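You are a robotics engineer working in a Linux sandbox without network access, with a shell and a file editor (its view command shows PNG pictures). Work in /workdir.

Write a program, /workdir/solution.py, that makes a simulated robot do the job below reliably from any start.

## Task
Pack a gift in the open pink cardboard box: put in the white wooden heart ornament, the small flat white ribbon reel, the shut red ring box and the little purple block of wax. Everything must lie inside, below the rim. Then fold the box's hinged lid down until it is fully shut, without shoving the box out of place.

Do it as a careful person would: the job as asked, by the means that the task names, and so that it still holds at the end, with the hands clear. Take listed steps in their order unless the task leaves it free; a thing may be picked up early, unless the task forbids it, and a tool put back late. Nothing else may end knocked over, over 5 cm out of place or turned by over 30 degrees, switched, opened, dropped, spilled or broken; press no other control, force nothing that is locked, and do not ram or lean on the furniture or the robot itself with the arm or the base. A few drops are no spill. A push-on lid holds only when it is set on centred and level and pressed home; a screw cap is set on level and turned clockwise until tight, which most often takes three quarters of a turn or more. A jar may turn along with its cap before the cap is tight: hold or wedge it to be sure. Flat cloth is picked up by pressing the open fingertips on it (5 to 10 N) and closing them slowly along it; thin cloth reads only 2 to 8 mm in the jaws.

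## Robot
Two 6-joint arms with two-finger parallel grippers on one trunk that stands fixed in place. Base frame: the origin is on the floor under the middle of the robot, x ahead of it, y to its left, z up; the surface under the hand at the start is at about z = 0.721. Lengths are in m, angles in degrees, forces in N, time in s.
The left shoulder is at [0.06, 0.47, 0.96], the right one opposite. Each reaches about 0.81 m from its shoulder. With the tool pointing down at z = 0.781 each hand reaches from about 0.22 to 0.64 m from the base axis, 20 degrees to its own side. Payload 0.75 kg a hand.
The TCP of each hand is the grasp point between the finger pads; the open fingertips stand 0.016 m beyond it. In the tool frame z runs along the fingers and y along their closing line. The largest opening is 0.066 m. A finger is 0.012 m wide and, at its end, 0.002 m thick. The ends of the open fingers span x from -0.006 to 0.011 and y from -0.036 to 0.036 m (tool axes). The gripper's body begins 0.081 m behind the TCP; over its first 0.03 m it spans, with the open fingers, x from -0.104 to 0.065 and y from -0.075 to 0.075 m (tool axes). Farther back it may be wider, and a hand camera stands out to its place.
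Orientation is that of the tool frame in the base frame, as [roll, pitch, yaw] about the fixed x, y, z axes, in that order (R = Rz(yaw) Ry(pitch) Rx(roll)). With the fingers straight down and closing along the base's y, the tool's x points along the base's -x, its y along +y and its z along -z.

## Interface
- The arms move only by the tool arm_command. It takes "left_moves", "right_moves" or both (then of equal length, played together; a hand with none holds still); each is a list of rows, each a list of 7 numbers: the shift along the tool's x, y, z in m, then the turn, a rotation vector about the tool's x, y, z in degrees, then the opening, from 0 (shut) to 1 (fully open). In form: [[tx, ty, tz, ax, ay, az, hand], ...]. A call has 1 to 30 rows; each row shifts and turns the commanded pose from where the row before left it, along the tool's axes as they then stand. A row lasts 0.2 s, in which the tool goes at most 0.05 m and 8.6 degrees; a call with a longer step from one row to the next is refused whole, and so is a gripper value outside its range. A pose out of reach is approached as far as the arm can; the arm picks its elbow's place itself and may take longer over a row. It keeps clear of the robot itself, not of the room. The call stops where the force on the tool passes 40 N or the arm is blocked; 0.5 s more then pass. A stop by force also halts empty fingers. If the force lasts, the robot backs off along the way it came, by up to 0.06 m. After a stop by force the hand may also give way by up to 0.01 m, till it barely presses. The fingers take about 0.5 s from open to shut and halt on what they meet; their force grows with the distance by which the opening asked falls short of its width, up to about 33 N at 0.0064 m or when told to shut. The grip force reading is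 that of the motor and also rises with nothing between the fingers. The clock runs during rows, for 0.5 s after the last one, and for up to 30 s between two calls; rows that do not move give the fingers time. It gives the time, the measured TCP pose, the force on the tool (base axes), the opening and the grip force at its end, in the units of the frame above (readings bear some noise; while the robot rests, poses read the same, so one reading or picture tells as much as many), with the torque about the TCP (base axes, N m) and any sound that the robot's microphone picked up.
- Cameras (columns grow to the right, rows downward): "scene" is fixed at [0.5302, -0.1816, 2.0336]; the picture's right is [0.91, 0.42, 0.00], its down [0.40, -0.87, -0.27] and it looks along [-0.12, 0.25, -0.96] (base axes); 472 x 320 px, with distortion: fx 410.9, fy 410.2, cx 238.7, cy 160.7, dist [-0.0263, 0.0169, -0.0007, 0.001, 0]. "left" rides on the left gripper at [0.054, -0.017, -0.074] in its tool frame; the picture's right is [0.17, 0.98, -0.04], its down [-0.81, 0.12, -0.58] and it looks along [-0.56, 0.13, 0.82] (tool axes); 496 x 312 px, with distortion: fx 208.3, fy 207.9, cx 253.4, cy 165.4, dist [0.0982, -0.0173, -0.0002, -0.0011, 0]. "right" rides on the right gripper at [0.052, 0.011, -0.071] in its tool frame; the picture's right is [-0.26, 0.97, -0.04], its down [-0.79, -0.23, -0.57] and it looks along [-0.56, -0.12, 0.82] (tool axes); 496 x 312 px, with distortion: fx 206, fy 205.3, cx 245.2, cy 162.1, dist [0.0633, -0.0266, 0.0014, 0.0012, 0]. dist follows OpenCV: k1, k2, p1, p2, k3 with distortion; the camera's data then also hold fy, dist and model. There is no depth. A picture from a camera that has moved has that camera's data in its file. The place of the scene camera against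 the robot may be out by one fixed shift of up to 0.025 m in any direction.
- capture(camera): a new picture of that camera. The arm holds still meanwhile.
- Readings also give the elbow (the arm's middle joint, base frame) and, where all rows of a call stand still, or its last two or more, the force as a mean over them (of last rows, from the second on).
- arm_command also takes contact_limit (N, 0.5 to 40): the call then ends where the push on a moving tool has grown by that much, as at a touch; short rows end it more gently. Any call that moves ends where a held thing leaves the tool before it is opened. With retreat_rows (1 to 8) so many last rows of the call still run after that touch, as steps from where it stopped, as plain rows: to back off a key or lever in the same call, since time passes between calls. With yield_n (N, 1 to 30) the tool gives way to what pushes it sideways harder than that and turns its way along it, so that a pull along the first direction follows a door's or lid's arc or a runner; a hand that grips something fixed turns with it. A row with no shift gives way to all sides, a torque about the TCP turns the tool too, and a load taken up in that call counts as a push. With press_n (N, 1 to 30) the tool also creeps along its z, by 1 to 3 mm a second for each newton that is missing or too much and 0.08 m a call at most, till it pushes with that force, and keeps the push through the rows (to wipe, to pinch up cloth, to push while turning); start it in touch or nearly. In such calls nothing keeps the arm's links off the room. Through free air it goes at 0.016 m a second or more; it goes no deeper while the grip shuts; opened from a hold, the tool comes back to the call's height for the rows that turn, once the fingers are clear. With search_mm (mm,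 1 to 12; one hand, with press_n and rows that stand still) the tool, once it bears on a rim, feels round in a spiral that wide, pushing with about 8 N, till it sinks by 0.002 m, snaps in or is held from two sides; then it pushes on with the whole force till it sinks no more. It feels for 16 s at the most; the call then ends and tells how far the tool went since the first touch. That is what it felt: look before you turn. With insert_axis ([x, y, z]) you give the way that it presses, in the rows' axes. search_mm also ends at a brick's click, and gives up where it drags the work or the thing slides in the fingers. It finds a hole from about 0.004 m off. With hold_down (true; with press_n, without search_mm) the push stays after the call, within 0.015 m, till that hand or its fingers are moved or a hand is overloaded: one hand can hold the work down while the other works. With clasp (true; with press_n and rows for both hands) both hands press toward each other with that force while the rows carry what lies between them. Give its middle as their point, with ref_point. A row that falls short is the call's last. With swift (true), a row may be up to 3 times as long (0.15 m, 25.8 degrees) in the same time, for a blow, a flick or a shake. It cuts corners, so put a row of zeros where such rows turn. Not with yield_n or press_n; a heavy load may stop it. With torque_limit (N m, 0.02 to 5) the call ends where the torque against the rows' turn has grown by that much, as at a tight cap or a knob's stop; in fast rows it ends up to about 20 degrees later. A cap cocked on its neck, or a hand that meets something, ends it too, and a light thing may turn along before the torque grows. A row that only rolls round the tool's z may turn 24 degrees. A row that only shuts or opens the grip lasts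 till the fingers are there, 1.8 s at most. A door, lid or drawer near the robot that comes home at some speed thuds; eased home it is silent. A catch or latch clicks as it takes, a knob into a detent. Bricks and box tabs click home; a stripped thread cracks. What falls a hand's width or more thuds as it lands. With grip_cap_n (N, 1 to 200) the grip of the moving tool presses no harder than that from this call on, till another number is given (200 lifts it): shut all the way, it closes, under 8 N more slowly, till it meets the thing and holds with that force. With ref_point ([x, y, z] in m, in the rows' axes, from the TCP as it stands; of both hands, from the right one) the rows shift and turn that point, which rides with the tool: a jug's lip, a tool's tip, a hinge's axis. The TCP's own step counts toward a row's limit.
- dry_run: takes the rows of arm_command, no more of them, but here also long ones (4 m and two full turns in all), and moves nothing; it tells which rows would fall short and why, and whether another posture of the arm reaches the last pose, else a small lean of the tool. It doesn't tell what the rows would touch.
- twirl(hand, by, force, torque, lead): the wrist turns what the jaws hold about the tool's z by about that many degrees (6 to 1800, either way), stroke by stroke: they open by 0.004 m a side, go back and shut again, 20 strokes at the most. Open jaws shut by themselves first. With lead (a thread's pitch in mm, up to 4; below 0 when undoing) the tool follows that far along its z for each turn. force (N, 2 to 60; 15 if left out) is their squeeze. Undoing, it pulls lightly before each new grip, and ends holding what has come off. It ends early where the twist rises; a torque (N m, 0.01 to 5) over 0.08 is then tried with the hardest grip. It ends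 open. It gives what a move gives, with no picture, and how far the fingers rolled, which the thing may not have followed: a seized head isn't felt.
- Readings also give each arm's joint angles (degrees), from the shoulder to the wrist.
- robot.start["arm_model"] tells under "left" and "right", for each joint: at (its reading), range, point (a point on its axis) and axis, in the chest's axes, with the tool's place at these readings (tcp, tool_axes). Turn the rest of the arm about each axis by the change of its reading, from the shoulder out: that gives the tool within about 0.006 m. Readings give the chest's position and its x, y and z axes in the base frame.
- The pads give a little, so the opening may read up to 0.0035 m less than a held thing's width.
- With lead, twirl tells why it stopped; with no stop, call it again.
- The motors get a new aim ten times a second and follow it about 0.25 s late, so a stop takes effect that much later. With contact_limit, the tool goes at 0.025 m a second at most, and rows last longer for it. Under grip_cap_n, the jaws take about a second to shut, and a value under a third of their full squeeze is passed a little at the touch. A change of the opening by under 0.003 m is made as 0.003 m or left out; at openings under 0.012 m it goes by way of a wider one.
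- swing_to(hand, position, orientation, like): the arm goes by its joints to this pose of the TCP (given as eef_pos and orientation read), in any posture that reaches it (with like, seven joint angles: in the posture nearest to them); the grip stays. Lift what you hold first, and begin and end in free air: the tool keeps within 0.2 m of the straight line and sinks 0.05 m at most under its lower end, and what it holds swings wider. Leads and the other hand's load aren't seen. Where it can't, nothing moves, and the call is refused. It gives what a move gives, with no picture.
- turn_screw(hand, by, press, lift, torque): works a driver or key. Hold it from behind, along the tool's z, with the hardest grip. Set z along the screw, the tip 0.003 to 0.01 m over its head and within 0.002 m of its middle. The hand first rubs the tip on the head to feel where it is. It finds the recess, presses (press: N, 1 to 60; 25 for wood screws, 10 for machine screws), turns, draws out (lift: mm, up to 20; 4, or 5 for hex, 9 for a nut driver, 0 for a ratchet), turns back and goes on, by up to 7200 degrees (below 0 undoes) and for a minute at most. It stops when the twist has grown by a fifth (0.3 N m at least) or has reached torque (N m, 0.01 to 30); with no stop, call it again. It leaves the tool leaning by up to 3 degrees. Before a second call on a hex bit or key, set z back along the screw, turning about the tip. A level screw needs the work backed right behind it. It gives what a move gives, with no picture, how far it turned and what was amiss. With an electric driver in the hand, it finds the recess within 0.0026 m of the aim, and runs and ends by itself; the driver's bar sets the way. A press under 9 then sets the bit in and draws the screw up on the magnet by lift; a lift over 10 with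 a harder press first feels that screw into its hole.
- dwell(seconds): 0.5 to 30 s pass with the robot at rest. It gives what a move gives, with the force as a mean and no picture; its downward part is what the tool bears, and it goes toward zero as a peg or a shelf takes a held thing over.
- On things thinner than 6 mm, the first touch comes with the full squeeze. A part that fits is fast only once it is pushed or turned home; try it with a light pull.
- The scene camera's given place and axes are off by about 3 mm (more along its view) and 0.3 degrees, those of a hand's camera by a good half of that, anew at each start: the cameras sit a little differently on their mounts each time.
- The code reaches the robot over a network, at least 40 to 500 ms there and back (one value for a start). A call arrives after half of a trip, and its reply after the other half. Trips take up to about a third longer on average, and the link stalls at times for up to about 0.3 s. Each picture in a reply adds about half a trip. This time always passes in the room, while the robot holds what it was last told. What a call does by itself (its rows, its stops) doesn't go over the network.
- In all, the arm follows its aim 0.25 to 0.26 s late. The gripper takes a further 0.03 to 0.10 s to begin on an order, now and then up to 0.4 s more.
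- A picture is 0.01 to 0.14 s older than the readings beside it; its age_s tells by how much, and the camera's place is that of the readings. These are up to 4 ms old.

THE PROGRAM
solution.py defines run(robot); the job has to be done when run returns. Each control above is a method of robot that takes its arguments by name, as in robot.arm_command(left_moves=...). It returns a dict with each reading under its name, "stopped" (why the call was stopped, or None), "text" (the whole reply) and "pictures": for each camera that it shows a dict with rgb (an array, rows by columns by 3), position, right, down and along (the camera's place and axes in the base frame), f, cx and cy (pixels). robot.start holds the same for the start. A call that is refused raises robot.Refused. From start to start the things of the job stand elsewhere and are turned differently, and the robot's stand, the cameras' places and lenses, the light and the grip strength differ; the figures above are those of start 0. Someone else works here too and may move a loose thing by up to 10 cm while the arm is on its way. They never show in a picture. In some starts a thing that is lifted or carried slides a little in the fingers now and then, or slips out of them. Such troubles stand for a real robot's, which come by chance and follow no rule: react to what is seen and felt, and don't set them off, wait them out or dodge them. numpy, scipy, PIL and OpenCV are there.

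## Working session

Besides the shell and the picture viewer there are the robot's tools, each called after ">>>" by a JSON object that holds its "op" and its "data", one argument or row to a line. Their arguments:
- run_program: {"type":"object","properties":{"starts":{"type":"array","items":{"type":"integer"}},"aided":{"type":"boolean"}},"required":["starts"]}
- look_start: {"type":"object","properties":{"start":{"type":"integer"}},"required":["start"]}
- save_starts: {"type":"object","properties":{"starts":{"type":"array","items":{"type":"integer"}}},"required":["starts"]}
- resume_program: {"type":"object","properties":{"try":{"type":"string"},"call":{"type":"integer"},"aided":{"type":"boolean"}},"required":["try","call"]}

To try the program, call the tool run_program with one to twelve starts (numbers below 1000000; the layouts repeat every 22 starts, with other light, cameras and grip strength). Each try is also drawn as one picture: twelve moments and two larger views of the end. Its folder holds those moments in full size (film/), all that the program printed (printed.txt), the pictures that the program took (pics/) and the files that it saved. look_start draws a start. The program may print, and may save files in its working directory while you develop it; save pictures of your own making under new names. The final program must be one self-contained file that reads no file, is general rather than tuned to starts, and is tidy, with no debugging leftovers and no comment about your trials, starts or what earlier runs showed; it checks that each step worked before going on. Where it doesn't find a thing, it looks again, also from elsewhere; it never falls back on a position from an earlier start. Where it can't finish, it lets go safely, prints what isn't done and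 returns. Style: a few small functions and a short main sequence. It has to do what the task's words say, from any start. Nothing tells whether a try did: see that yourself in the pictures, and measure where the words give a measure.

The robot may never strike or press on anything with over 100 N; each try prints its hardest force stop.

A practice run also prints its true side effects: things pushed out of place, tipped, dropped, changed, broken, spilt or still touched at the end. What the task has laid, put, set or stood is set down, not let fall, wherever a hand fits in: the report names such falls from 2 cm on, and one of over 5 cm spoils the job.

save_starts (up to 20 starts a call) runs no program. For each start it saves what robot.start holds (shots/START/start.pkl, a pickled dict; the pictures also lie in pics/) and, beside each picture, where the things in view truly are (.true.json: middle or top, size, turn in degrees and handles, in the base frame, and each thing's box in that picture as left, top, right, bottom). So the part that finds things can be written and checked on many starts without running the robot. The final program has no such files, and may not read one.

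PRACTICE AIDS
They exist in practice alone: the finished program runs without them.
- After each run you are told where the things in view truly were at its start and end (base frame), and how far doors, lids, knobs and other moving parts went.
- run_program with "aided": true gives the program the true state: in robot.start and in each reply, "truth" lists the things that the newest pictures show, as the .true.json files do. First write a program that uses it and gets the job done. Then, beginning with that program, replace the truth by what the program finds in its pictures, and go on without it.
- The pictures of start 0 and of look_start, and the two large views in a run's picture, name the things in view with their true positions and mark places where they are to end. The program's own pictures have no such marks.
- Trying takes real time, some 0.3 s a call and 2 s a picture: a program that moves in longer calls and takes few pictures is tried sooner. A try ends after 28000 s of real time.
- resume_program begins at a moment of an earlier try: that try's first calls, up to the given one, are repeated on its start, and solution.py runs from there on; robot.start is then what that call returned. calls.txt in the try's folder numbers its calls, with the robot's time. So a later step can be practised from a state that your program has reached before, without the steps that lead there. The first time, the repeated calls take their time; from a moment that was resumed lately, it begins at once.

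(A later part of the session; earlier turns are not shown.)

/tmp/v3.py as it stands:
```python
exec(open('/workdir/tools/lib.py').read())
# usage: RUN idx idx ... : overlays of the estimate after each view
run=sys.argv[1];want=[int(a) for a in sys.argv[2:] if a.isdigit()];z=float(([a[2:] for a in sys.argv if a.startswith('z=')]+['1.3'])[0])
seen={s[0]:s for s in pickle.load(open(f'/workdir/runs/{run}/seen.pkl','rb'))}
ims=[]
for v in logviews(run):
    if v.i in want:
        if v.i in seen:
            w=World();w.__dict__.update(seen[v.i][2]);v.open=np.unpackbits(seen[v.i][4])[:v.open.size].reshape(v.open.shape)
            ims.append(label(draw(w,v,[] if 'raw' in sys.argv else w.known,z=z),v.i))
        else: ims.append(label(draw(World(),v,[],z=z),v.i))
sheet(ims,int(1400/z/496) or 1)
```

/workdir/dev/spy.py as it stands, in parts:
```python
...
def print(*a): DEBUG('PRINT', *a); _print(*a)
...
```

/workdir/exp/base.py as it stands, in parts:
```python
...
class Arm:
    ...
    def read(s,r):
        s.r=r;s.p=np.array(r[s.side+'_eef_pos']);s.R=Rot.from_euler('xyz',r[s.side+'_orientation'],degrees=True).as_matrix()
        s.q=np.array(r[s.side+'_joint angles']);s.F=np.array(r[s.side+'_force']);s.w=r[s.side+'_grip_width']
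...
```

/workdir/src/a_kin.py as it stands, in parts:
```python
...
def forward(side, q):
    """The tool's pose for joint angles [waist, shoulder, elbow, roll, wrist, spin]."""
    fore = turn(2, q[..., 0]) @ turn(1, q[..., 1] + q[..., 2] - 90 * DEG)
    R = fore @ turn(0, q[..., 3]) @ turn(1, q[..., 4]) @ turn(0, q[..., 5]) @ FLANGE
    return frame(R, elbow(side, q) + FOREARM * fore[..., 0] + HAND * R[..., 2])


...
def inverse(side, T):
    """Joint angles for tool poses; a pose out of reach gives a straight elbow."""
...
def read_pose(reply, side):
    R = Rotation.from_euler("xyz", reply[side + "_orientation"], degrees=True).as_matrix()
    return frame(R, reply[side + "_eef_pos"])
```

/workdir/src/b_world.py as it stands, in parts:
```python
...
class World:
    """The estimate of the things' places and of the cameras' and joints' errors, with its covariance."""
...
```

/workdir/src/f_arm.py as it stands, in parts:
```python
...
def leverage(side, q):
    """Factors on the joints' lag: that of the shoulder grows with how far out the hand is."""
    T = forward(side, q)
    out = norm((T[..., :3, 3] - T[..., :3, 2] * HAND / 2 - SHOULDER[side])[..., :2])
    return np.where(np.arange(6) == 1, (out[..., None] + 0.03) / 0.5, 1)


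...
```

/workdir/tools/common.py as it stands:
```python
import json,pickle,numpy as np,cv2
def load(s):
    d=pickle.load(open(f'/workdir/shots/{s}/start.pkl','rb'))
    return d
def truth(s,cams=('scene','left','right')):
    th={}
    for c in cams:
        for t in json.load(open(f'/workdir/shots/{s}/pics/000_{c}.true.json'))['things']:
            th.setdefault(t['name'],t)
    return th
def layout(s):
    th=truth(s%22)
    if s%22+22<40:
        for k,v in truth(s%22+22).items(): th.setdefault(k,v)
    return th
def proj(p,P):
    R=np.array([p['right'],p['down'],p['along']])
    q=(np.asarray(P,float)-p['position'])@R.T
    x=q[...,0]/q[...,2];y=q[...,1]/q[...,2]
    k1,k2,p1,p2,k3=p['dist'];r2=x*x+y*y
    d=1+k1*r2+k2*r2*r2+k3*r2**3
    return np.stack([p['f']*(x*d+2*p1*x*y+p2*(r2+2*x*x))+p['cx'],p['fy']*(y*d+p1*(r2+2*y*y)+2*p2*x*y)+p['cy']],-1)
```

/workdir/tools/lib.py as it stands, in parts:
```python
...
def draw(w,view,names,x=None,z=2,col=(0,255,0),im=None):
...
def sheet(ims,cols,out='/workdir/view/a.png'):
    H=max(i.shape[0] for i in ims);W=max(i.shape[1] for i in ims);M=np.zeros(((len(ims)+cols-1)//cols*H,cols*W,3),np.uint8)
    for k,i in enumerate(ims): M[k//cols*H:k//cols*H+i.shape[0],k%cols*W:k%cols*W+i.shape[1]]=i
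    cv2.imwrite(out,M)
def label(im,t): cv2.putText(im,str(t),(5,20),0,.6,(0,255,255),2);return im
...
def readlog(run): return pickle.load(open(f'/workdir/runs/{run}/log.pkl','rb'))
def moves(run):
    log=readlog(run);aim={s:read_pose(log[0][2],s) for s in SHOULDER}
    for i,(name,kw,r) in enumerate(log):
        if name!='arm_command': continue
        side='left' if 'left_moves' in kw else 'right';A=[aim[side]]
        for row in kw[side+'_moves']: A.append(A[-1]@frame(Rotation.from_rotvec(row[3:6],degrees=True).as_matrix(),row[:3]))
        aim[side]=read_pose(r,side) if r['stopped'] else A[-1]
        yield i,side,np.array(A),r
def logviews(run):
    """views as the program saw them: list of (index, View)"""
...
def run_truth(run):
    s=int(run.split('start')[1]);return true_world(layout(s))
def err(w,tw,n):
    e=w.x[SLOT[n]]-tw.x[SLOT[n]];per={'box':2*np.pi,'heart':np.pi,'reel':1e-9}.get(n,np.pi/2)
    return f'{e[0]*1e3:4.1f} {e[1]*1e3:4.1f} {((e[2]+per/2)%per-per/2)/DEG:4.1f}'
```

View /workdir/runs/011_start3/film.png

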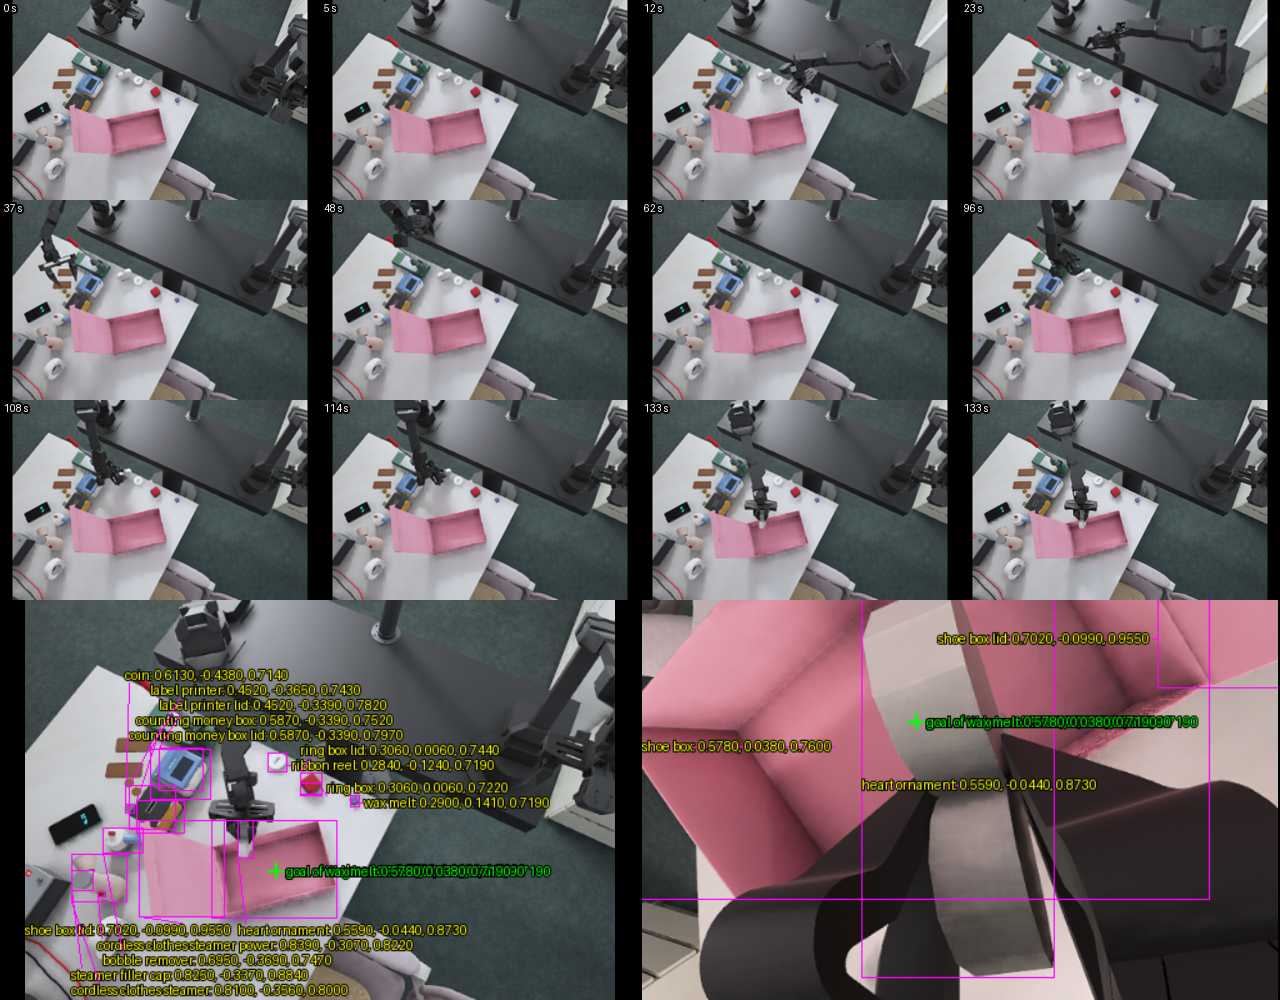

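```bash
cd /workdir && grep -E "see|locate" runs/011_start7/notes.txt | head -20; cat > /tmp/n3.py <<'E'
exec(open('/workdir/tools/lib.py').read())
run=sys.argv[1];log=readlog(run);tw=run_truth(run)
seen=pickle.load(open(f'/workdir/runs/{run}/seen.pkl','rb'))
for s in seen:
    w=World();w.__dict__.update(s[2]);print(s[0],err(w,tw,'box'),end=' | ')
ims=[r['pictures']['scene']['rgb'][:,:,::-1] for n,k,r in log if 'pictures' in r and 'scene' in r['pictures']]
sheet([cv2.resize(i,None,fx=1.4,fy=1.4,interpolation=cv2.INTER_CUBIC) for i in ims[:4]],2)
E
python3 /tmp/n3.py 011_start7
```

```text
[3] locate box [0.63 0.01 2.56] -0.0844
[3] locate ring box [ 0.34 -0.02  0.83] 2.87
[3] locate wax [ 0.3  -0.11  0.18] 1.96
[3] see s ring:0.86 wax:0.78 lid 101.0
[5] see l ring:0.84 wax:0.78 fing:0.59 lid 101.0
[8] see l ring:0.87 wax:0.74 fing:0.59 lid 101.0
[10] see l ring:0.80 fing:0.80 lid 101.0
[12] see l ring:0.81 wax:0.75 fing:0.67 lid 101.0
[15] see r ring:0.81 wax:0.79 fing:0.70 lid 101.0
[17] see r fing:0.79 lid 101.0
[20] see r wax:0.80 fing:0.78 lid 101.0
[22] see r ring:0.82 wax:0.77 fing:0.65 lid 101.0
[23] locate wax [ 0.3  -0.12  0.13] 11.6
[23] locate ring box [ 0.35 -0.03  0.88] 19.9
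[23] locate reel [0.35 0.08 0.  ] 14.7
[23] locate heart [ 0.47 -0.27  0.42] 15
[28] locate box [0.63 0.01 2.56] -0.104
[28] locate ring box [ 0.34 -0.02  0.83] 2.93
[28] locate wax [ 0.3  -0.11  0.14] 2.01
[28] see s ring:0.86 wax:0.79 lid 101.0
3 -559.0 14.0 123.0 | 5 -559.0 14.0 123.0 | 8 -559.0 14.0 123.0 | 10 -559.0 14.0 123.0 | 12 -559.0 14.0 123.0 | 15 -559.0 14.0 123.0 | 17 -559.0 14.0 123.0 | 20 -559.0 14.0 123.0 | 22 -559.0 14.0 123.0 | 28 -559.0 14.0 123.0 | 30 -559.0 14.0 123.0 | 32 -559.0 14.0 123.0 | 34 -559.0 14.0 123.0 | 36 -559.0 14.0 123.0 | 39 -559.0 14.0 123.0 | 41 -559.0 14.0 123.0 | 43 -559.0 14.0 123.0 | 45 -559.0 14.0 123.0 | 51 -559.0 14.0 123.0 | 53 -559.0 14.0 123.0 | 55 -559.0 14.0 123.0 | 57 -559.0 14.0 123.0 | 60 -559.0 14.0 123.0 | 63 -559.0 14.0 123.0 | 65 -559.0 14.0 123.0 | 67 -559.0 14.0 123.0 | 69 -559.0 14.0 123.0 | 
```

View /workdir/view/a.png

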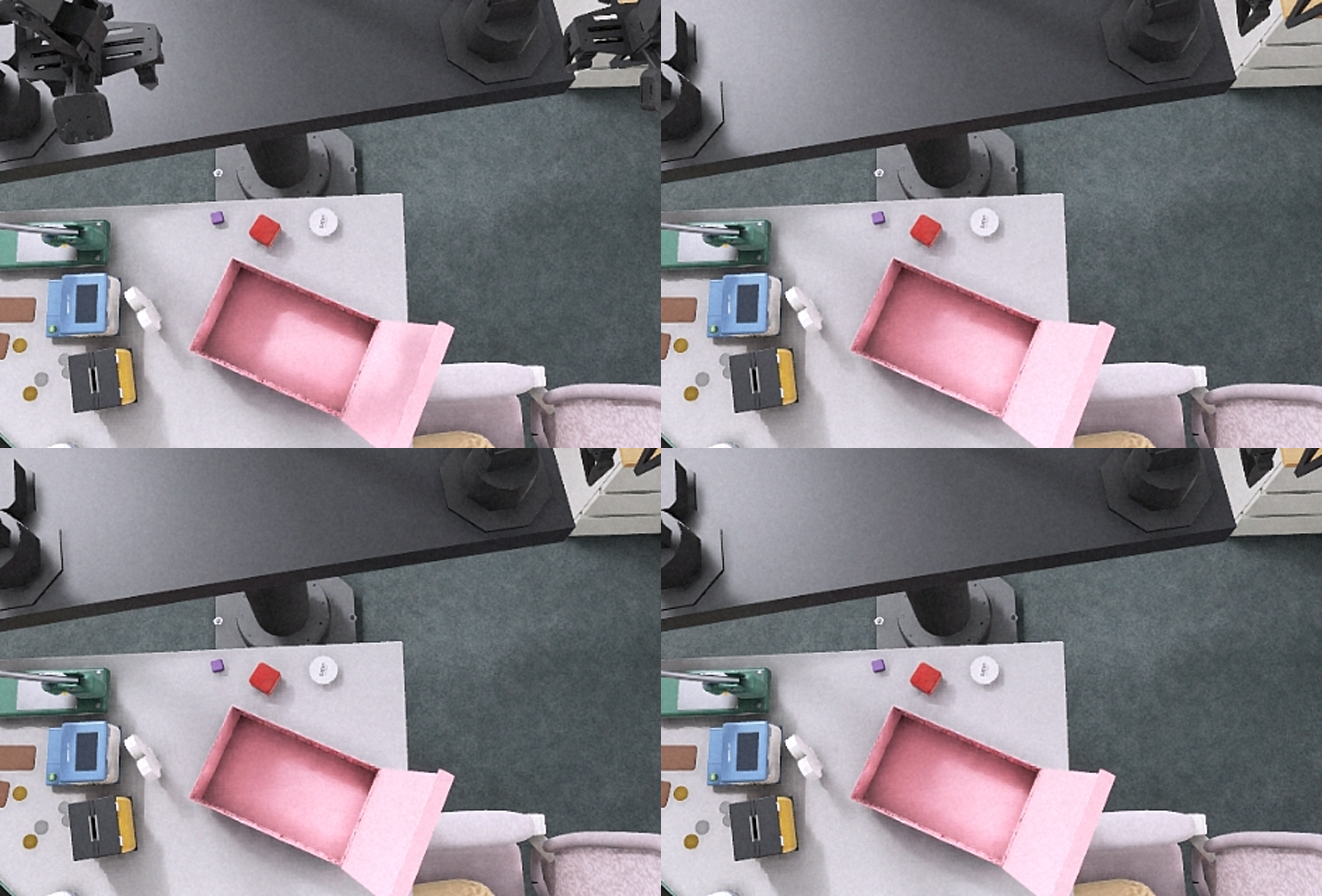

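```bash
cd /workdir && for s in 0 1 2 4; do echo == $s; grep -E "\] (lid|stroke|ROBOT None \['h)" runs/011_start$s/notes.txt | awk '$2!="lid" || $3<18 || $3>90' | head -17| cut -c1-100; done; cat > /tmp/k1.py <<'E'
exec(open('/workdir/tools/lib.py').read())
def jac(side,q):
    T=forward(side,q+1e-5*np.eye(7,6,-1));return np.c_[T[1:,:3,3]-T[0,:3,3],Rotation.from_matrix(T[1:,:3,:3]@T[0,:3,:3].T).as_rotvec()]/1e-5
for run in sys.argv[1:]:
    D=[];
    for i,side,A,r in moves(run):
        if r['stopped']: continue
        q=inverse(side,read_pose(r,side));D.append((q-inverse(side,A[-1]),jac(side,q)@np.r_[r[side+'_force'],r[side+'_ft_torque']],leverage(side,q)))
    D=np.array(D);K=[];R=[]
    for j in range(6):
        X=np.c_[D[:,0,j],np.ones(len(D)),D[:,2,1]];c=np.linalg.lstsq(X,D[:,1,j],rcond=None)[0];K.append(c[0]);R.append((X@c-D[:,1,j]).std())
    print(run,np.array(K),np.array(R),D[:,1].std(0))
print([k for k in r])
E
python3 /tmp/k1.py 011_start{0,1,2,4} 010_start5; python3 /tmp/v3.py 011_start0 36 45 79 111 z=1.3; cp view/a.png view/b.png;  python3 /tmp/v3.py 011_start8 27 34 39 41 z=1.3; python3 -c "
import cv2,numpy as np
a,b=cv2.imread('/workdir/view/b.png'),cv2.imread('/workdir/view/a.png');cv2.imwrite('/workdir/view/a.png',np.vstack([a,b]))"; sed -n 14,32p runs/011_start8/notes.txt | cut -c1-150
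```

```text
== 0
[112] stroke left [0.18 0.07 2.14 1.35 1.68 0.04] [110.34   0.  ]
[115] lid 98.3 [-0.82 -0.39  2.64] [14.1, -27.7, -4.1]
[124] lid 17.9 [-0.46 -0.45  0.03] [-0.8, -2.4, 4.4]
[125] lid 8.94 [-0.19 -1.28 -1.05] [0.6, -1.4, 5.1]
[126] lid 0 [-0.62 -0.19  7.78] [-12.8, 7.3, 13.7]
[127] ROBOT None ['heard: click']
[127] lid -1 [ 2.24 -0.68  5.53] [-13.7, 8.3, 16.6]
[128] lid -2 [ 2.31 -0.76  8.6 ] [-12.7, 8.5, 22.1]
[129] lid -3 [ 2.97 -1.34 11.38] [-11.0, 2.9, 25.4]
== 1
[179] stroke left [ 0.27  0.07  1.15  1.17 -0.49  0.55] [117.3   0. ]
[182] lid 105 [-2.17 -4.86  1.16] [11.9, -27.2, 5.0]
[183] lid 96.5 [-0.1   0.01  1.88] [5.7, -8.2, -2.5]
[192] lid 17.6 [-0.55  0.64 -1.95] [-15.0, 2.4, 4.7]
[193] lid 8.78 [ 0.58 -1.24  0.99] [-14.8, 0.7, 4.8]
[194] lid 0 [ 3.56 -1.69 12.23] [-17.7, 1.7, 14.6]
[195] ROBOT None ['heard: click']
[195] lid -1 [ 3.83 -1.35  9.96] [-6.0, 0.0, 15.2]
[196] lid -2 [ 3.76 -1.15 12.7 ] [-14.2, 0.5, 22.2]
[197] lid -3 [ 4.48 -1.15 16.99] [-20.5, 2.9, 32.6]
== 2
[186] stroke left [ 0.17  0.04  2.02  1.18 -1.11  0.01] [116.93   0.  ]
[190] lid 105 [ 0.01 -2.08  2.66] [11.1, -27.0, -3.0]
[191] lid 96.2 [ 1.06 -0.25  0.57] [9.5, -24.5, -2.8]
[200] lid 17.5 [-0.86  0.54  0.42] [1.1, -4.5, 3.1]
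[201] lid 8.74 [-0.74  0.51  0.23] [0.0, -1.3, 5.2]
[202] lid 0 [ 0.67 -1.48 10.94] [-13.8, 9.3, 17.6]
[203] ROBOT None ['heard: click']
[203] lid -1 [ 2.31 -1.84 10.07] [-10.3, 8.3, 19.2]
[204] lid -2 [ 2.38 -2.01 11.39] [-13.7, 8.8, 25.6]
[234] stroke left [0.18 0.06 1.83 0.98 1.77 0.12] [116.9   0. ]
[237] lid 105 [-2.37 -2.73 -3.2 ] [9.5, -27.4, -0.4]
[238] lid 96.2 [ 0.32 -0.5   0.04] [9.9, -23.0, -0.2]
[247] lid 17.5 [-0.09  0.62 -0.57] [1.0, -3.0, 6.2]
[248] lid 8.74 [ 0.33 -0.91  2.39] [0.9, -3.6, 4.7]
[249] lid 0 [-1.21 -0.22 -2.23] [1.1, -0.2, 4.8]
[250] lid -1 [1.14 0.12 1.07] [-6.1, 5.1, 6.2]
[251] lid -2 [1.19 0.23 3.67] [-9.7, 8.8, 7.7]
== 4
[105] stroke left [ 0.18 -0.07 -1.31  1.69 -1.59  0.14] [116.35   8.7 ]
[108] lid 104 [ 0.74  3.2  -4.66] [22.9, 8.1, -7.8]
[109] lid 95.7 [-0.31  0.07  0.05] [20.1, 6.1, -7.9]
[118] lid 17.4 [-0.24 -0.17  0.05] [2.2, -0.6, 4.6]
[119] lid 8.7 [3.96 2.74 1.76] [-6.1, -4.5, 7.8]
[124] stroke left [ 0.27 -0.   -2.86  0.07 -0.63  0.38] [19.11  0.  ]
[127] lid 7.11 [ 0.57 -0.91 -0.06] [2.1, 0.6, 6.9]
[128] ROBOT None ['heard: click']
[128] lid 0 [0.48 0.13 2.15] [1.5, 0.1, 11.1]
[129] lid -1 [0.8  0.5  4.59] [1.5, 0.8, 32.3]
[154] stroke left [ 0.27  0.    1.39  0.07 -1.98  0.26] [11.47  0.  ]
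[157] lid -0.527 [-0.62 -1.13  2.03] [-15.7, 0.2, 4.3]
[158] lid 0 [0.23 0.24 2.54] [16.1, -1.8, -0.8]
[159] lid -1 [2.08 0.18 4.19] [-22.8, 0.9, 7.8]
[160] lid -2 [2.5  0.29 8.8 ] [4.4, -0.2, 19.2]
[161] lid -3 [ 2.7   0.19 13.81] [-14.4, 2.5, 26.3]
011_start0 [ 25.74  82.15 104.8   10.9   87.41   1.53] [1.53 2.04 3.16 0.38 2.77 0.06] [1.54 2.78 3.44 0.39 2.92 0.06]
011_start1 [ 30.58  89.79 313.03  13.97 148.37   0.81] [1.46 2.38 2.98 0.46 2.76 0.05] [1.47 3.04 3.96 0.47 3.01 0.05]
011_start2 [ 32.89  77.8  167.16   2.56 108.33   0.93] [1.64 2.12 3.29 0.4  2.85 0.06] [1.66 2.67 3.72 0.4  2.99 0.06]
011_start4 [-30.68  93.72 224.61  19.65  87.27   1.68] [1.17 2.14 2.62 0.36 2.64 0.04] [1.18 2.83 3.38 0.38 2.76 0.04]
010_start5 [  1.88  72.89 201.49   9.45  39.45   0.97] [0.77 2.57 3.33 0.24 2.92 0.05] [0.78 2.99 4.05 0.26 3.01 0.05]
['stopped', 'text', 't', 'left_eef_pos', 'left_orientation', 'left_force', 'left_ft_torque', 'left_grip_width', 'left_grasp_force', 'left_joint angles', 'left_elbow', 'right_eef_pos', 'right_orientation', 'right_force', 'right_ft_torque', 'right_grip_width', 'right_grasp_force', 'right_joint angles', 'right_elbow', "left joints allow a turn about the tool's z of", 'chest position', 'chest axes', 'pictures']
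[21] locate ring box [0.43 0.18 1.16] 14.2
[21] locate reel [ 0.36 -0.1   0.  ] 14.2
[21] locate heart [ 0.44 -0.19  2.88] 15.7
[21] plan heart right 0.237 0.132 40
[23] see r box:0.77 hear:0.93 fing:0.85 lid 99.6
[25] see r box:0.02 hear:0.74 fing:0.79 lid 99.5
[31] at grip [0.68 0.33 0.23]
[32] grip heart 0.0174 14.1
[33] ROBOT stopped in row 8 (right hand): the held thing left the tool; the commanded pose is now the measured one ['stopped in row 8 (right hand): th
[33] PRINT the right arm was stopped: stopped in row 8 (right hand): the held thing left the tool; the commanded pose is now the measured one
[39] locate box [0.46 0.   5.76] 3.95
[39] locate ring box [0.43 0.17 1.15] 1.41
[39] locate wax [0.31 0.18 1.52] 1.54
[39] see s box:0.76 lid:0.21 ring:0.84 wax:0.79 lid 99.5
[41] see l box:0.74 lid:0.51 ring:0.65 wax:0.79 fing:0.76 lid 99.5
[44] see l box:0.76 fing:0.68 lid 99.5
[46] see l box:0.66 lid:0.76 ring:0.78 fing:0.79 lid 99.4
[49] see l box:0.77 fing:0.76 lid 99.4
[52] see r box:0.77 lid:0.78 lid 99.4
```

View /workdir/view/a.png

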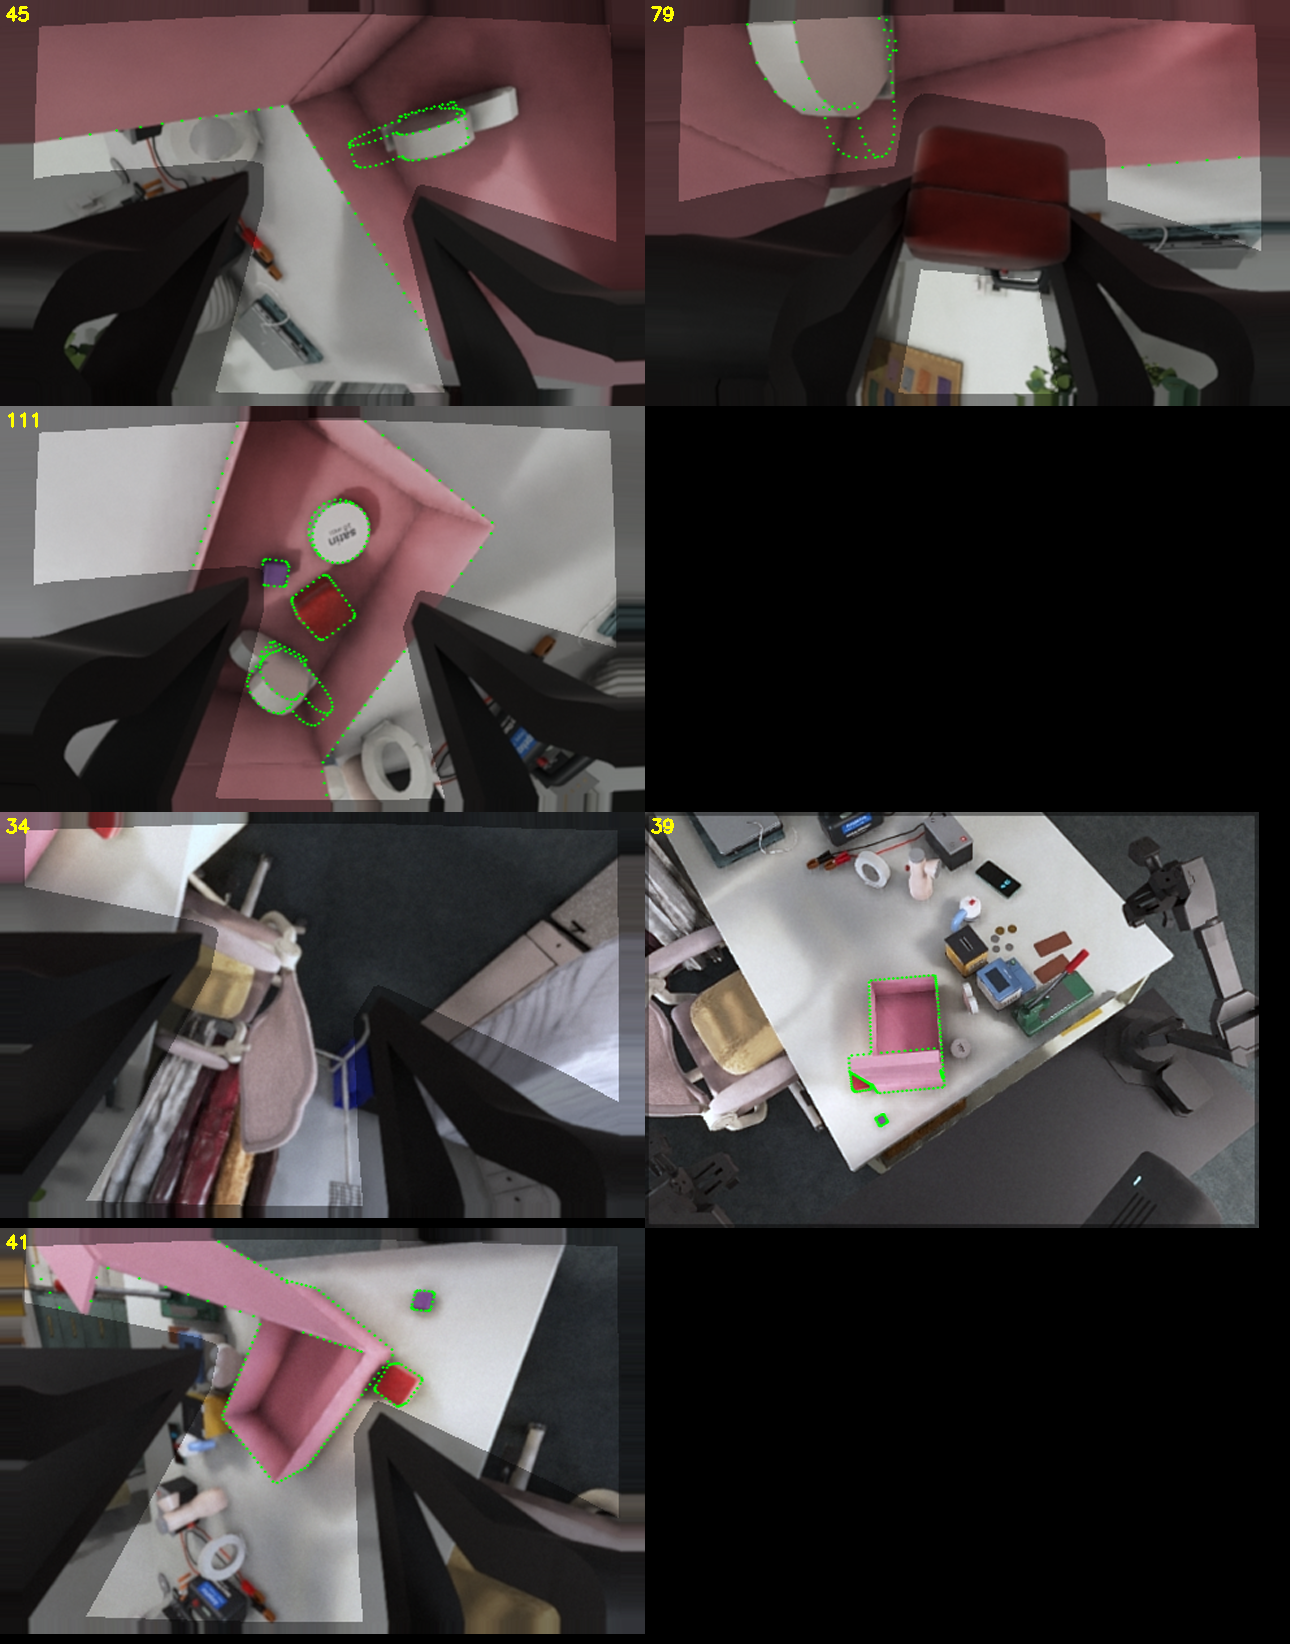

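```bash
cd /workdir && cat tools/common.py; python3 - <<'E'
exec(open('/workdir/tools/lib.py').read())
th=layout(0)
for k in('heart ornament','shoe box','shoe box lid','ring box'): print(k,th[k])
for run in sorted(glob.glob('runs/00[1-8]*/log.pkl'))[-3:]:
    log=pickle.load(open(run,'rb'));print(run,[(e[0],'truth' in e[2]) for e in log[:8]])
E
cat > /tmp/v4.py <<'E'
exec(open('/workdir/tools/lib.py').read())
ims=[]
for run in sys.argv[1:]:
    for v in logviews(run):
        if v.camera!='scene' and .012<v.width<.02: ims.append(label(draw(World(),v,[],z=.7),f'{run[-6:]} {v.i}'))
sheet(ims,4)
E
python3 /tmp/v4.py 011_start{0,1,2,3,4,6,8}
```

```text
import json,pickle,numpy as np,cv2
def load(s):
    d=pickle.load(open(f'/workdir/shots/{s}/start.pkl','rb'))
    return d
def truth(s,cams=('scene','left','right')):
    th={}
    for c in cams:
        for t in json.load(open(f'/workdir/shots/{s}/pics/000_{c}.true.json'))['things']:
            th.setdefault(t['name'],t)
    return th
def layout(s):
    th=truth(s%22)
    if s%22+22<40:
        for k,v in truth(s%22+22).items(): th.setdefault(k,v)
    return th
def proj(p,P):
    R=np.array([p['right'],p['down'],p['along']])
    q=(np.asarray(P,float)-p['position'])@R.T
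    x=q[...,0]/q[...,2];y=q[...,1]/q[...,2]
    k1,k2,p1,p2,k3=p['dist'];r2=x*x+y*y
    d=1+k1*r2+k2*r2*r2+k3*r2**3
    return np.stack([p['f']*(x*d+2*p1*x*y+p2*(r2+2*x*x))+p['cx'],p['fy']*(y*d+p1*(r2+2*y*y)+2*p2*x*y)+p['cy']],-1)
heart ornament {'name': 'heart ornament', 'centre': [0.322, -0.046, 0.763], 'size': [0.094, 0.022, 0.083], 'yaw': -33.0, 'tilt': 0, 'foot_top_z': [0.721, 0.804], 'box': [189, 189, 209, 218]}
shoe box {'name': 'shoe box', 'centre': [0.645, 0.192, 0.769], 'size': [0.18, 0.29, 0.095], 'yaw': 164.0, 'tilt': 0, 'foot_top_z': [0.721, 0.816], 'box': [272, 124, 380, 235]}
shoe box lid {'name': 'shoe box lid', 'centre': [0.599, 0.032, 0.967], 'handles': [[0.593, 0.01, 1.104]], 'moves': 'turns', 'axis': [0.96, -0.27, 0.0], 'pivot': [0.605, 0.053, 0.817], 'now': 98.0, 'shut_open': [0.0, 105.0], 'box': [272, 173, 342, 233]}
ring box {'name': 'ring box', 'centre': [0.426, 0.257, 0.731], 'size': [0.048, 0.048, 0.02], 'yaw': 92.0, 'tilt': 0, 'foot_top_z': [0.721, 0.741], 'box': [260, 136, 277, 147]}
runs/007_start3/log.pkl [('', False), ('', False), ('', False), ('', False), ('scene', True), ('', False), ('v', True), ('v', True)]
runs/008_start0/log.pkl [('start', False), ('arm_command', False), ('arm_command', False), ('capture', False), ('arm_command', False), ('capture', False), ('arm_command', False), ('capture', False)]
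runs/008_start1/log.pkl [('start', False), ('arm_command', False), ('arm_command', False), ('capture', False), ('arm_command', False), ('capture', False), ('arm_command', False), ('capture', False)]
```

View /workdir/view/a.png

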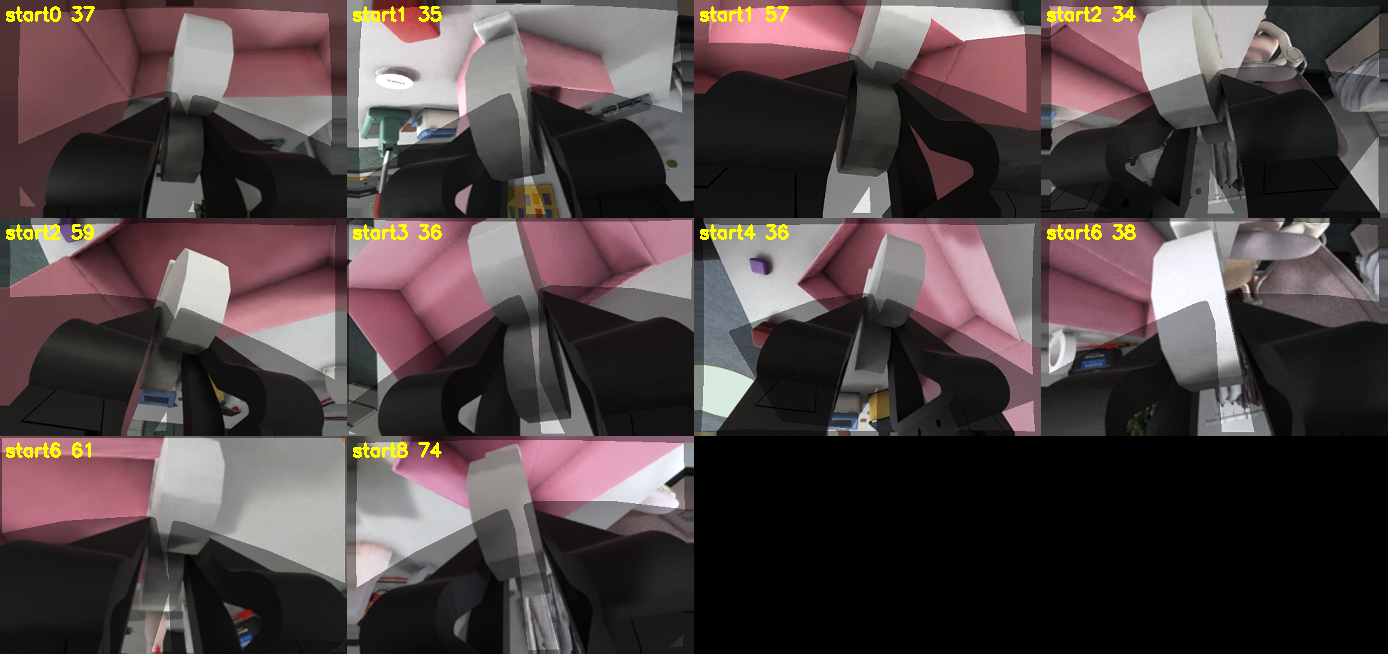

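```bash
cd /workdir && sed -n 30,46p runs/011_start0/calls.txt | cut -c1-100; python3 - <<'E'
exec(open('/workdir/tools/lib.py').read())
log=readlog('011_start8');print([ (i,log[i][2].get('right_grip_width'),log[i][2].get('right_eef_pos')) for i in (32,33,35)])
log=readlog('011_start0')
rows=[(i,k) for i,(n,k,r) in enumerate(log) if n=='arm_command' and 33<=i<=44]
open('solution.py','w').write('''
CALLS=%r
def show(tag,r):
    print(tag,[(t['name'][:5],t['centre'],t.get('yaw'),t.get('tilt'),t.get('foot_top_z')) for t in r.get('truth',[]) if t['name'] in('heart ornament','shoe box')], 'truth' in r)
def run(robot):
    for i,k in CALLS:
        r=robot.arm_command(**k)
        if i==33: show('move',r)
        show(i,robot.capture(camera='left'))
'''%rows)
E
```

```text
30 111.4 s arm_command
31 114.0 s arm_command
32 116.5 s arm_command
33 119.6 s arm_command
34 122.7 s arm_command
35 130.0 s arm_command
36 131.9 s arm_command
37 132.3 s capture
38 134.6 s arm_command
39 137.2 s arm_command
40 139.5 s arm_command
41 142.0 s arm_command
42 145.5 s arm_command
43 147.6 s arm_command
44 151.2 s arm_command
45 151.6 s capture
46 160.2 s arm_command
[(32, 0.0174, [0.4446, -0.1897, 0.7842]), (33, 0.0, [0.4412, -0.1921, 0.875]), (35, 0.0, [0.4412, -0.1921, 0.8749])]
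```

>>> {"op": "resume_program", "data": {
  "try": "011_start0",
  "call": 32,
  "aided": true
}}

```text
start 0: the program ran to its end; ended at 156 s after 22 calls; force stops 0; side effects: none; picture: runs/012_start0/film.png
truly, at the start (base frame, m): heart ornament middle [0.322, -0.046, 0.763], turned -33.0 degrees; shoe box middle [0.645, 0.192, 0.769], turned 164.0 degrees; ribbon reel middle [0.294, 0.062, 0.728], turned 72.0 degrees; ring box middle [0.426, 0.257, 0.731], turned 92.0 degrees; wax melt middle [0.308, 0.285, 0.728], turned -173.0 degrees; shoe box lid middle [0.599, 0.032, 0.967], turned to 98.0 degrees (shut 0.0, open 105.0); punch lever middle [0.34, -0.246, 0.919], turned to -0.0 degrees (shut 0.0, open 35.0); punch ram middle [0.339, -0.197, 0.81], slid to -0.0 (shut 0.0, open 0.016)
truly, at the end (base frame, m): heart ornament middle [0.64, 0.126, 0.765], turned -31.0 degrees; shoe box middle [0.645, 0.192, 0.769], turned 164.0 degrees; ribbon reel middle [0.294, 0.062, 0.728], turned 72.0 degrees; ring box middle [0.426, 0.257, 0.731], turned 92.0 degrees; wax melt middle [0.308, 0.285, 0.728], turned -173.0 degrees; shoe box lid middle [0.599, 0.032, 0.967], turned to 98.0 degrees (shut 0.0, open 105.0); counting money box lid middle [0.599, -0.119, 0.806], turned to -0.0 degrees (shut 0.0, open 105.0); ring box lid middle [0.426, 0.257, 0.753], turned to -0.0 degrees (shut 0.0, open 105.0); counting money box middle [0.599, -0.119, 0.761], turned 1.0 degrees; bobble remover power middle [0.746, -0.131, 0.798], slid to -0.0 (shut 0.0, open 0.014); bobble remover middle [0.731, -0.109, 0.756], turned 51.0 degrees; label printer lid middle [0.462, -0.134, 0.791], turned to -0.0 degrees (shut 0.0, open 105.0);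 letter ornament middle [0.853, -0.071, 0.787], turned 51.0 degrees; cordless clothes steamer power middle [0.845, -0.139, 0.831], slid to 0.0 (shut 0.0, open 0.014); punch lever middle [0.34, -0.246, 0.919], turned to -0.0 degrees (shut 0.0, open 35.0); steamer filler cap middle [0.841, -0.171, 0.893], turned -20.0 degrees
truly, parts that move: shoe box lid turns from 0 (shut) to 105 (open) degrees: 98 at the start, 98 to 98 on the way, 98 at the end; punch lever turns from 0 (shut) to 35 (open) degrees: -0 at the start, -0 to -0 on the way, -0 at the end; punch ram slides from 0 (shut) to 16 (open) mm: -0 at the start, -0 to -0 on the way, -0 at the end; ring box lid turns from 0 (shut) to 105 (open) degrees: -0 at the start, -0 to -0 on the way, -0 at the end; counting money box lid turns from 0 (shut) to 105 (open) degrees: -0 at the start, -0 to -0 on the way, -0 at the end; label printer lid turns from 0 (shut) to 105 (open) degrees: -0 at the start, -0 to -0 on the way, -0 at the end; label printer power button slides from 0 (shut) to 3 (open) mm: -0 at the start, -0 to -0 on the way, -0 at the end; label printer print button slides from 0 (shut) to 3 (open) mm: -0 at the start, -0 to -0 on the way, -0 at the end
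move [('heart', [0.321, -0.048, 0.763], -32.0, 0, [0.722, 0.805]), ('shoe ', [0.645, 0.192, 0.769], 164.0, 0, [0.721, 0.816])] True
33 [('heart', [0.321, -0.048, 0.763], -32.0, 0, [0.722, 0.805]), ('shoe ', [0.645, 0.192, 0.769], 164.0, 0, [0.721, 0.816])] True
34 [('heart', [0.323, -0.043, 0.874], -32.0, 1, [0.832, 0.916]), ('shoe ', [0.645, 0.192, 0.769], 164.0, 0, [0.721, 0.816])] True
35 [('heart', [0.571, 0.14, 0.881], -21.0, 30, [0.821, 0.941]), ('shoe ', [0.645, 0.192, 0.769], 164.0, 0, [0.721, 0.816])] True
36 [('heart', [0.627, 0.138, 0.88], -31.0, 40, [0.818, 0.942]), ('shoe ', [0.645, 0.192, 0.769], 164.0, 0, [0.721, 0.816])] True
38 [('heart', [0.63, 0.134, 0.869], -31.0, 40, [0.807, 0.931]), ('shoe ', [0.645, 0.192, 0.769], 164.0, 0, [0.721, 0.816])] True
39 [('heart', [0.651, 0.12, 0.78], -31.0, 41, [0.718, 0.842]), ('shoe ', [0.645, 0.192, 0.769], 164.0, 0, [0.721, 0.816])] True
40 [('heart', [0.657, 0.116, 0.774], -31.0, 34, [0.713, 0.834]), ('shoe ', [0.645, 0.192, 0.769], 164.0, 0, [0.721, 0.816])] True
41 [('heart', [0.64, 0.126, 0.765], -31.0, 66, [0.705, 0.825]), ('shoe ', [0.645, 0.192, 0.769], 164.0, 0, [0.721, 0.816])] True
42 [('heart', [0.64, 0.126, 0.765], -31.0, 66, [0.705, 0.825]), ('shoe ', [0.645, 0.192, 0.769], 164.0, 0, [0.721, 0.816])] True
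43 [('heart', [0.64, 0.126, 0.765], -31.0, 66, [0.705, 0.825]), ('shoe ', [0.645, 0.192, 0.769], 164.0, 0, [0.721, 0.816])] True
44 [('heart', [0.64, 0.126, 0.765], -31.0, 66, [0.705, 0.825]), ('shoe ', [0.645, 0.192, 0.769], 164.0, 0, [0.721, 0.816])] True
```

```bash
cd /workdir && python3 - <<'E'
exec(open('/workdir/tools/lib.py').read())
log=readlog('011_start0')
rows=[(i,k) for i,(n,k,r) in enumerate(log) if n=='arm_command' and 33<=i<=36]
open('solution.py','w').write('''
CALLS=%r
def show(r):
    return [(r['t'],t.get('tilt'),round(t['centre'][2]*1e3-r['left_eef_pos'][2]*1e3),round(r['left_grip_width']*1e3,1),r['left_grasp_force']) for t in r.get('truth',[]) if t['name']=='heart ornament']
def run(robot):
    robot.capture(camera='left')
    for i,k in CALLS:
        if i==33: k['grip_cap_n']=33
        if i<35: print(i,show(robot.arm_command(**k)));continue
        m=k['left_moves']
        for j in range(0,len(m),6): print(i,show(robot.arm_command(left_moves=m[j:j+6])))
    for j in range(10): print(show(robot.dwell(seconds=2)))
'''%rows)
E
```

```text
(no output)
```

>>> {"op": "resume_program", "data": {
  "try": "011_start0",
  "call": 32,
  "aided": true
}}

```text
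start 0: the program ran to its end; ended at 164 s after 19 calls; force stops 0; side effects: wood heart is still touched; picture: runs/013_start0/film.png
truly, at the start (base frame, m): heart ornament middle [0.322, -0.046, 0.763], turned -33.0 degrees; shoe box middle [0.645, 0.192, 0.769], turned 164.0 degrees; ribbon reel middle [0.294, 0.062, 0.728], turned 72.0 degrees; ring box middle [0.426, 0.257, 0.731], turned 92.0 degrees; wax melt middle [0.308, 0.285, 0.728], turned -173.0 degrees; shoe box lid middle [0.599, 0.032, 0.967], turned to 98.0 degrees (shut 0.0, open 105.0); punch lever middle [0.34, -0.246, 0.919], turned to -0.0 degrees (shut 0.0, open 35.0); punch ram middle [0.339, -0.197, 0.81], slid to -0.0 (shut 0.0, open 0.016)
truly, at the end (base frame, m): heart ornament middle [0.623, 0.138, 0.883], turned -31.0 degrees; shoe box middle [0.645, 0.192, 0.769], turned 164.0 degrees; ribbon reel middle [0.294, 0.062, 0.728], turned 72.0 degrees; ring box middle [0.426, 0.257, 0.731], turned 92.0 degrees; wax melt middle [0.308, 0.285, 0.728], turned -173.0 degrees; shoe box lid middle [0.599, 0.032, 0.967], turned to 98.0 degrees (shut 0.0, open 105.0); counting money box lid middle [0.599, -0.119, 0.806], turned to -0.0 degrees (shut 0.0, open 105.0); ring box lid middle [0.426, 0.257, 0.753], turned to -0.0 degrees (shut 0.0, open 105.0); counting money box middle [0.599, -0.119, 0.761], turned 1.0 degrees; bobble remover power middle [0.746, -0.131, 0.798], slid to -0.0 (shut 0.0, open 0.014); bobble remover middle [0.731, -0.109, 0.756], turned 51.0 degrees; letter ornament middle [0.853, -0.071, 0.787], turned 51.0 degrees; label printer lid middle [0.462, -0.134, 0.791], turned to -0.0 degrees (shut 0.0, open 105.0); cordless clothes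 steamer power middle [0.845, -0.139, 0.831], slid to 0.0 (shut 0.0, open 0.014); punch lever middle [0.34, -0.246, 0.919], turned to -0.0 degrees (shut 0.0, open 35.0); steamer filler cap middle [0.841, -0.171, 0.893], turned -20.0 degrees
truly, parts that move: shoe box lid turns from 0 (shut) to 105 (open) degrees: 98 at the start, 98 to 98 on the way, 98 at the end; punch lever turns from 0 (shut) to 35 (open) degrees: -0 at the start, -0 to -0 on the way, -0 at the end; punch ram slides from 0 (shut) to 16 (open) mm: -0 at the start, -0 to -0 on the way, -0 at the end; label printer lid turns from 0 (shut) to 105 (open) degrees: -0 at the start, -0 to -0 on the way, -0 at the end; label printer power button slides from 0 (shut) to 3 (open) mm: -0 at the start, -0 to -0 on the way, -0 at the end; label printer print button slides from 0 (shut) to 3 (open) mm: -0 at the start, -0 to -0 on the way, -0 at the end; counting money box lid turns from 0 (shut) to 105 (open) degrees: -0 at the start, -0 to -0 on the way, -0 at the end; ring box lid turns from 0 (shut) to 105 (open) degrees: -0 at the start, -0 to -0 on the way, -0 at the end
33 [(119.2, 1, -16, 17.1, 32.6)]
34 [(122.3, 1, -16, 17.1, 33.2)]
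35 [(124.5, 16, -13, 17.1, 32.8)]
35 [(126.6, 38, -7, 17.1, 33.5)]
35 [(128.8, 54, -4, 17.1, 33.6)]
35 [(131.0, 39, -10, 17.1, 32.8)]
35 [(133.1, 15, -15, 17.1, 33.0)]
36 [(135.0, 1, -16, 17.1, 33.3)]
[(137.8, 1, -17, 17.1, 33.4)]
[(140.8, 1, -17, 17.1, 32.9)]
[(143.7, 1, -17, 17.1, 32.6)]
[(146.6, 1, -17, 17.1, 32.9)]
[(149.5, 1, -17, 17.1, 33.0)]
[(152.4, 1, -17, 17.1, 33.2)]
[(155.4, 1, -17, 17.1, 33.2)]
[(158.3, 1, -17, 17.1, 32.7)]
[(161.2, 1, -17, 17.1, 32.3)]
[(164.1, 1, -17, 17.1, 32.7)]
```

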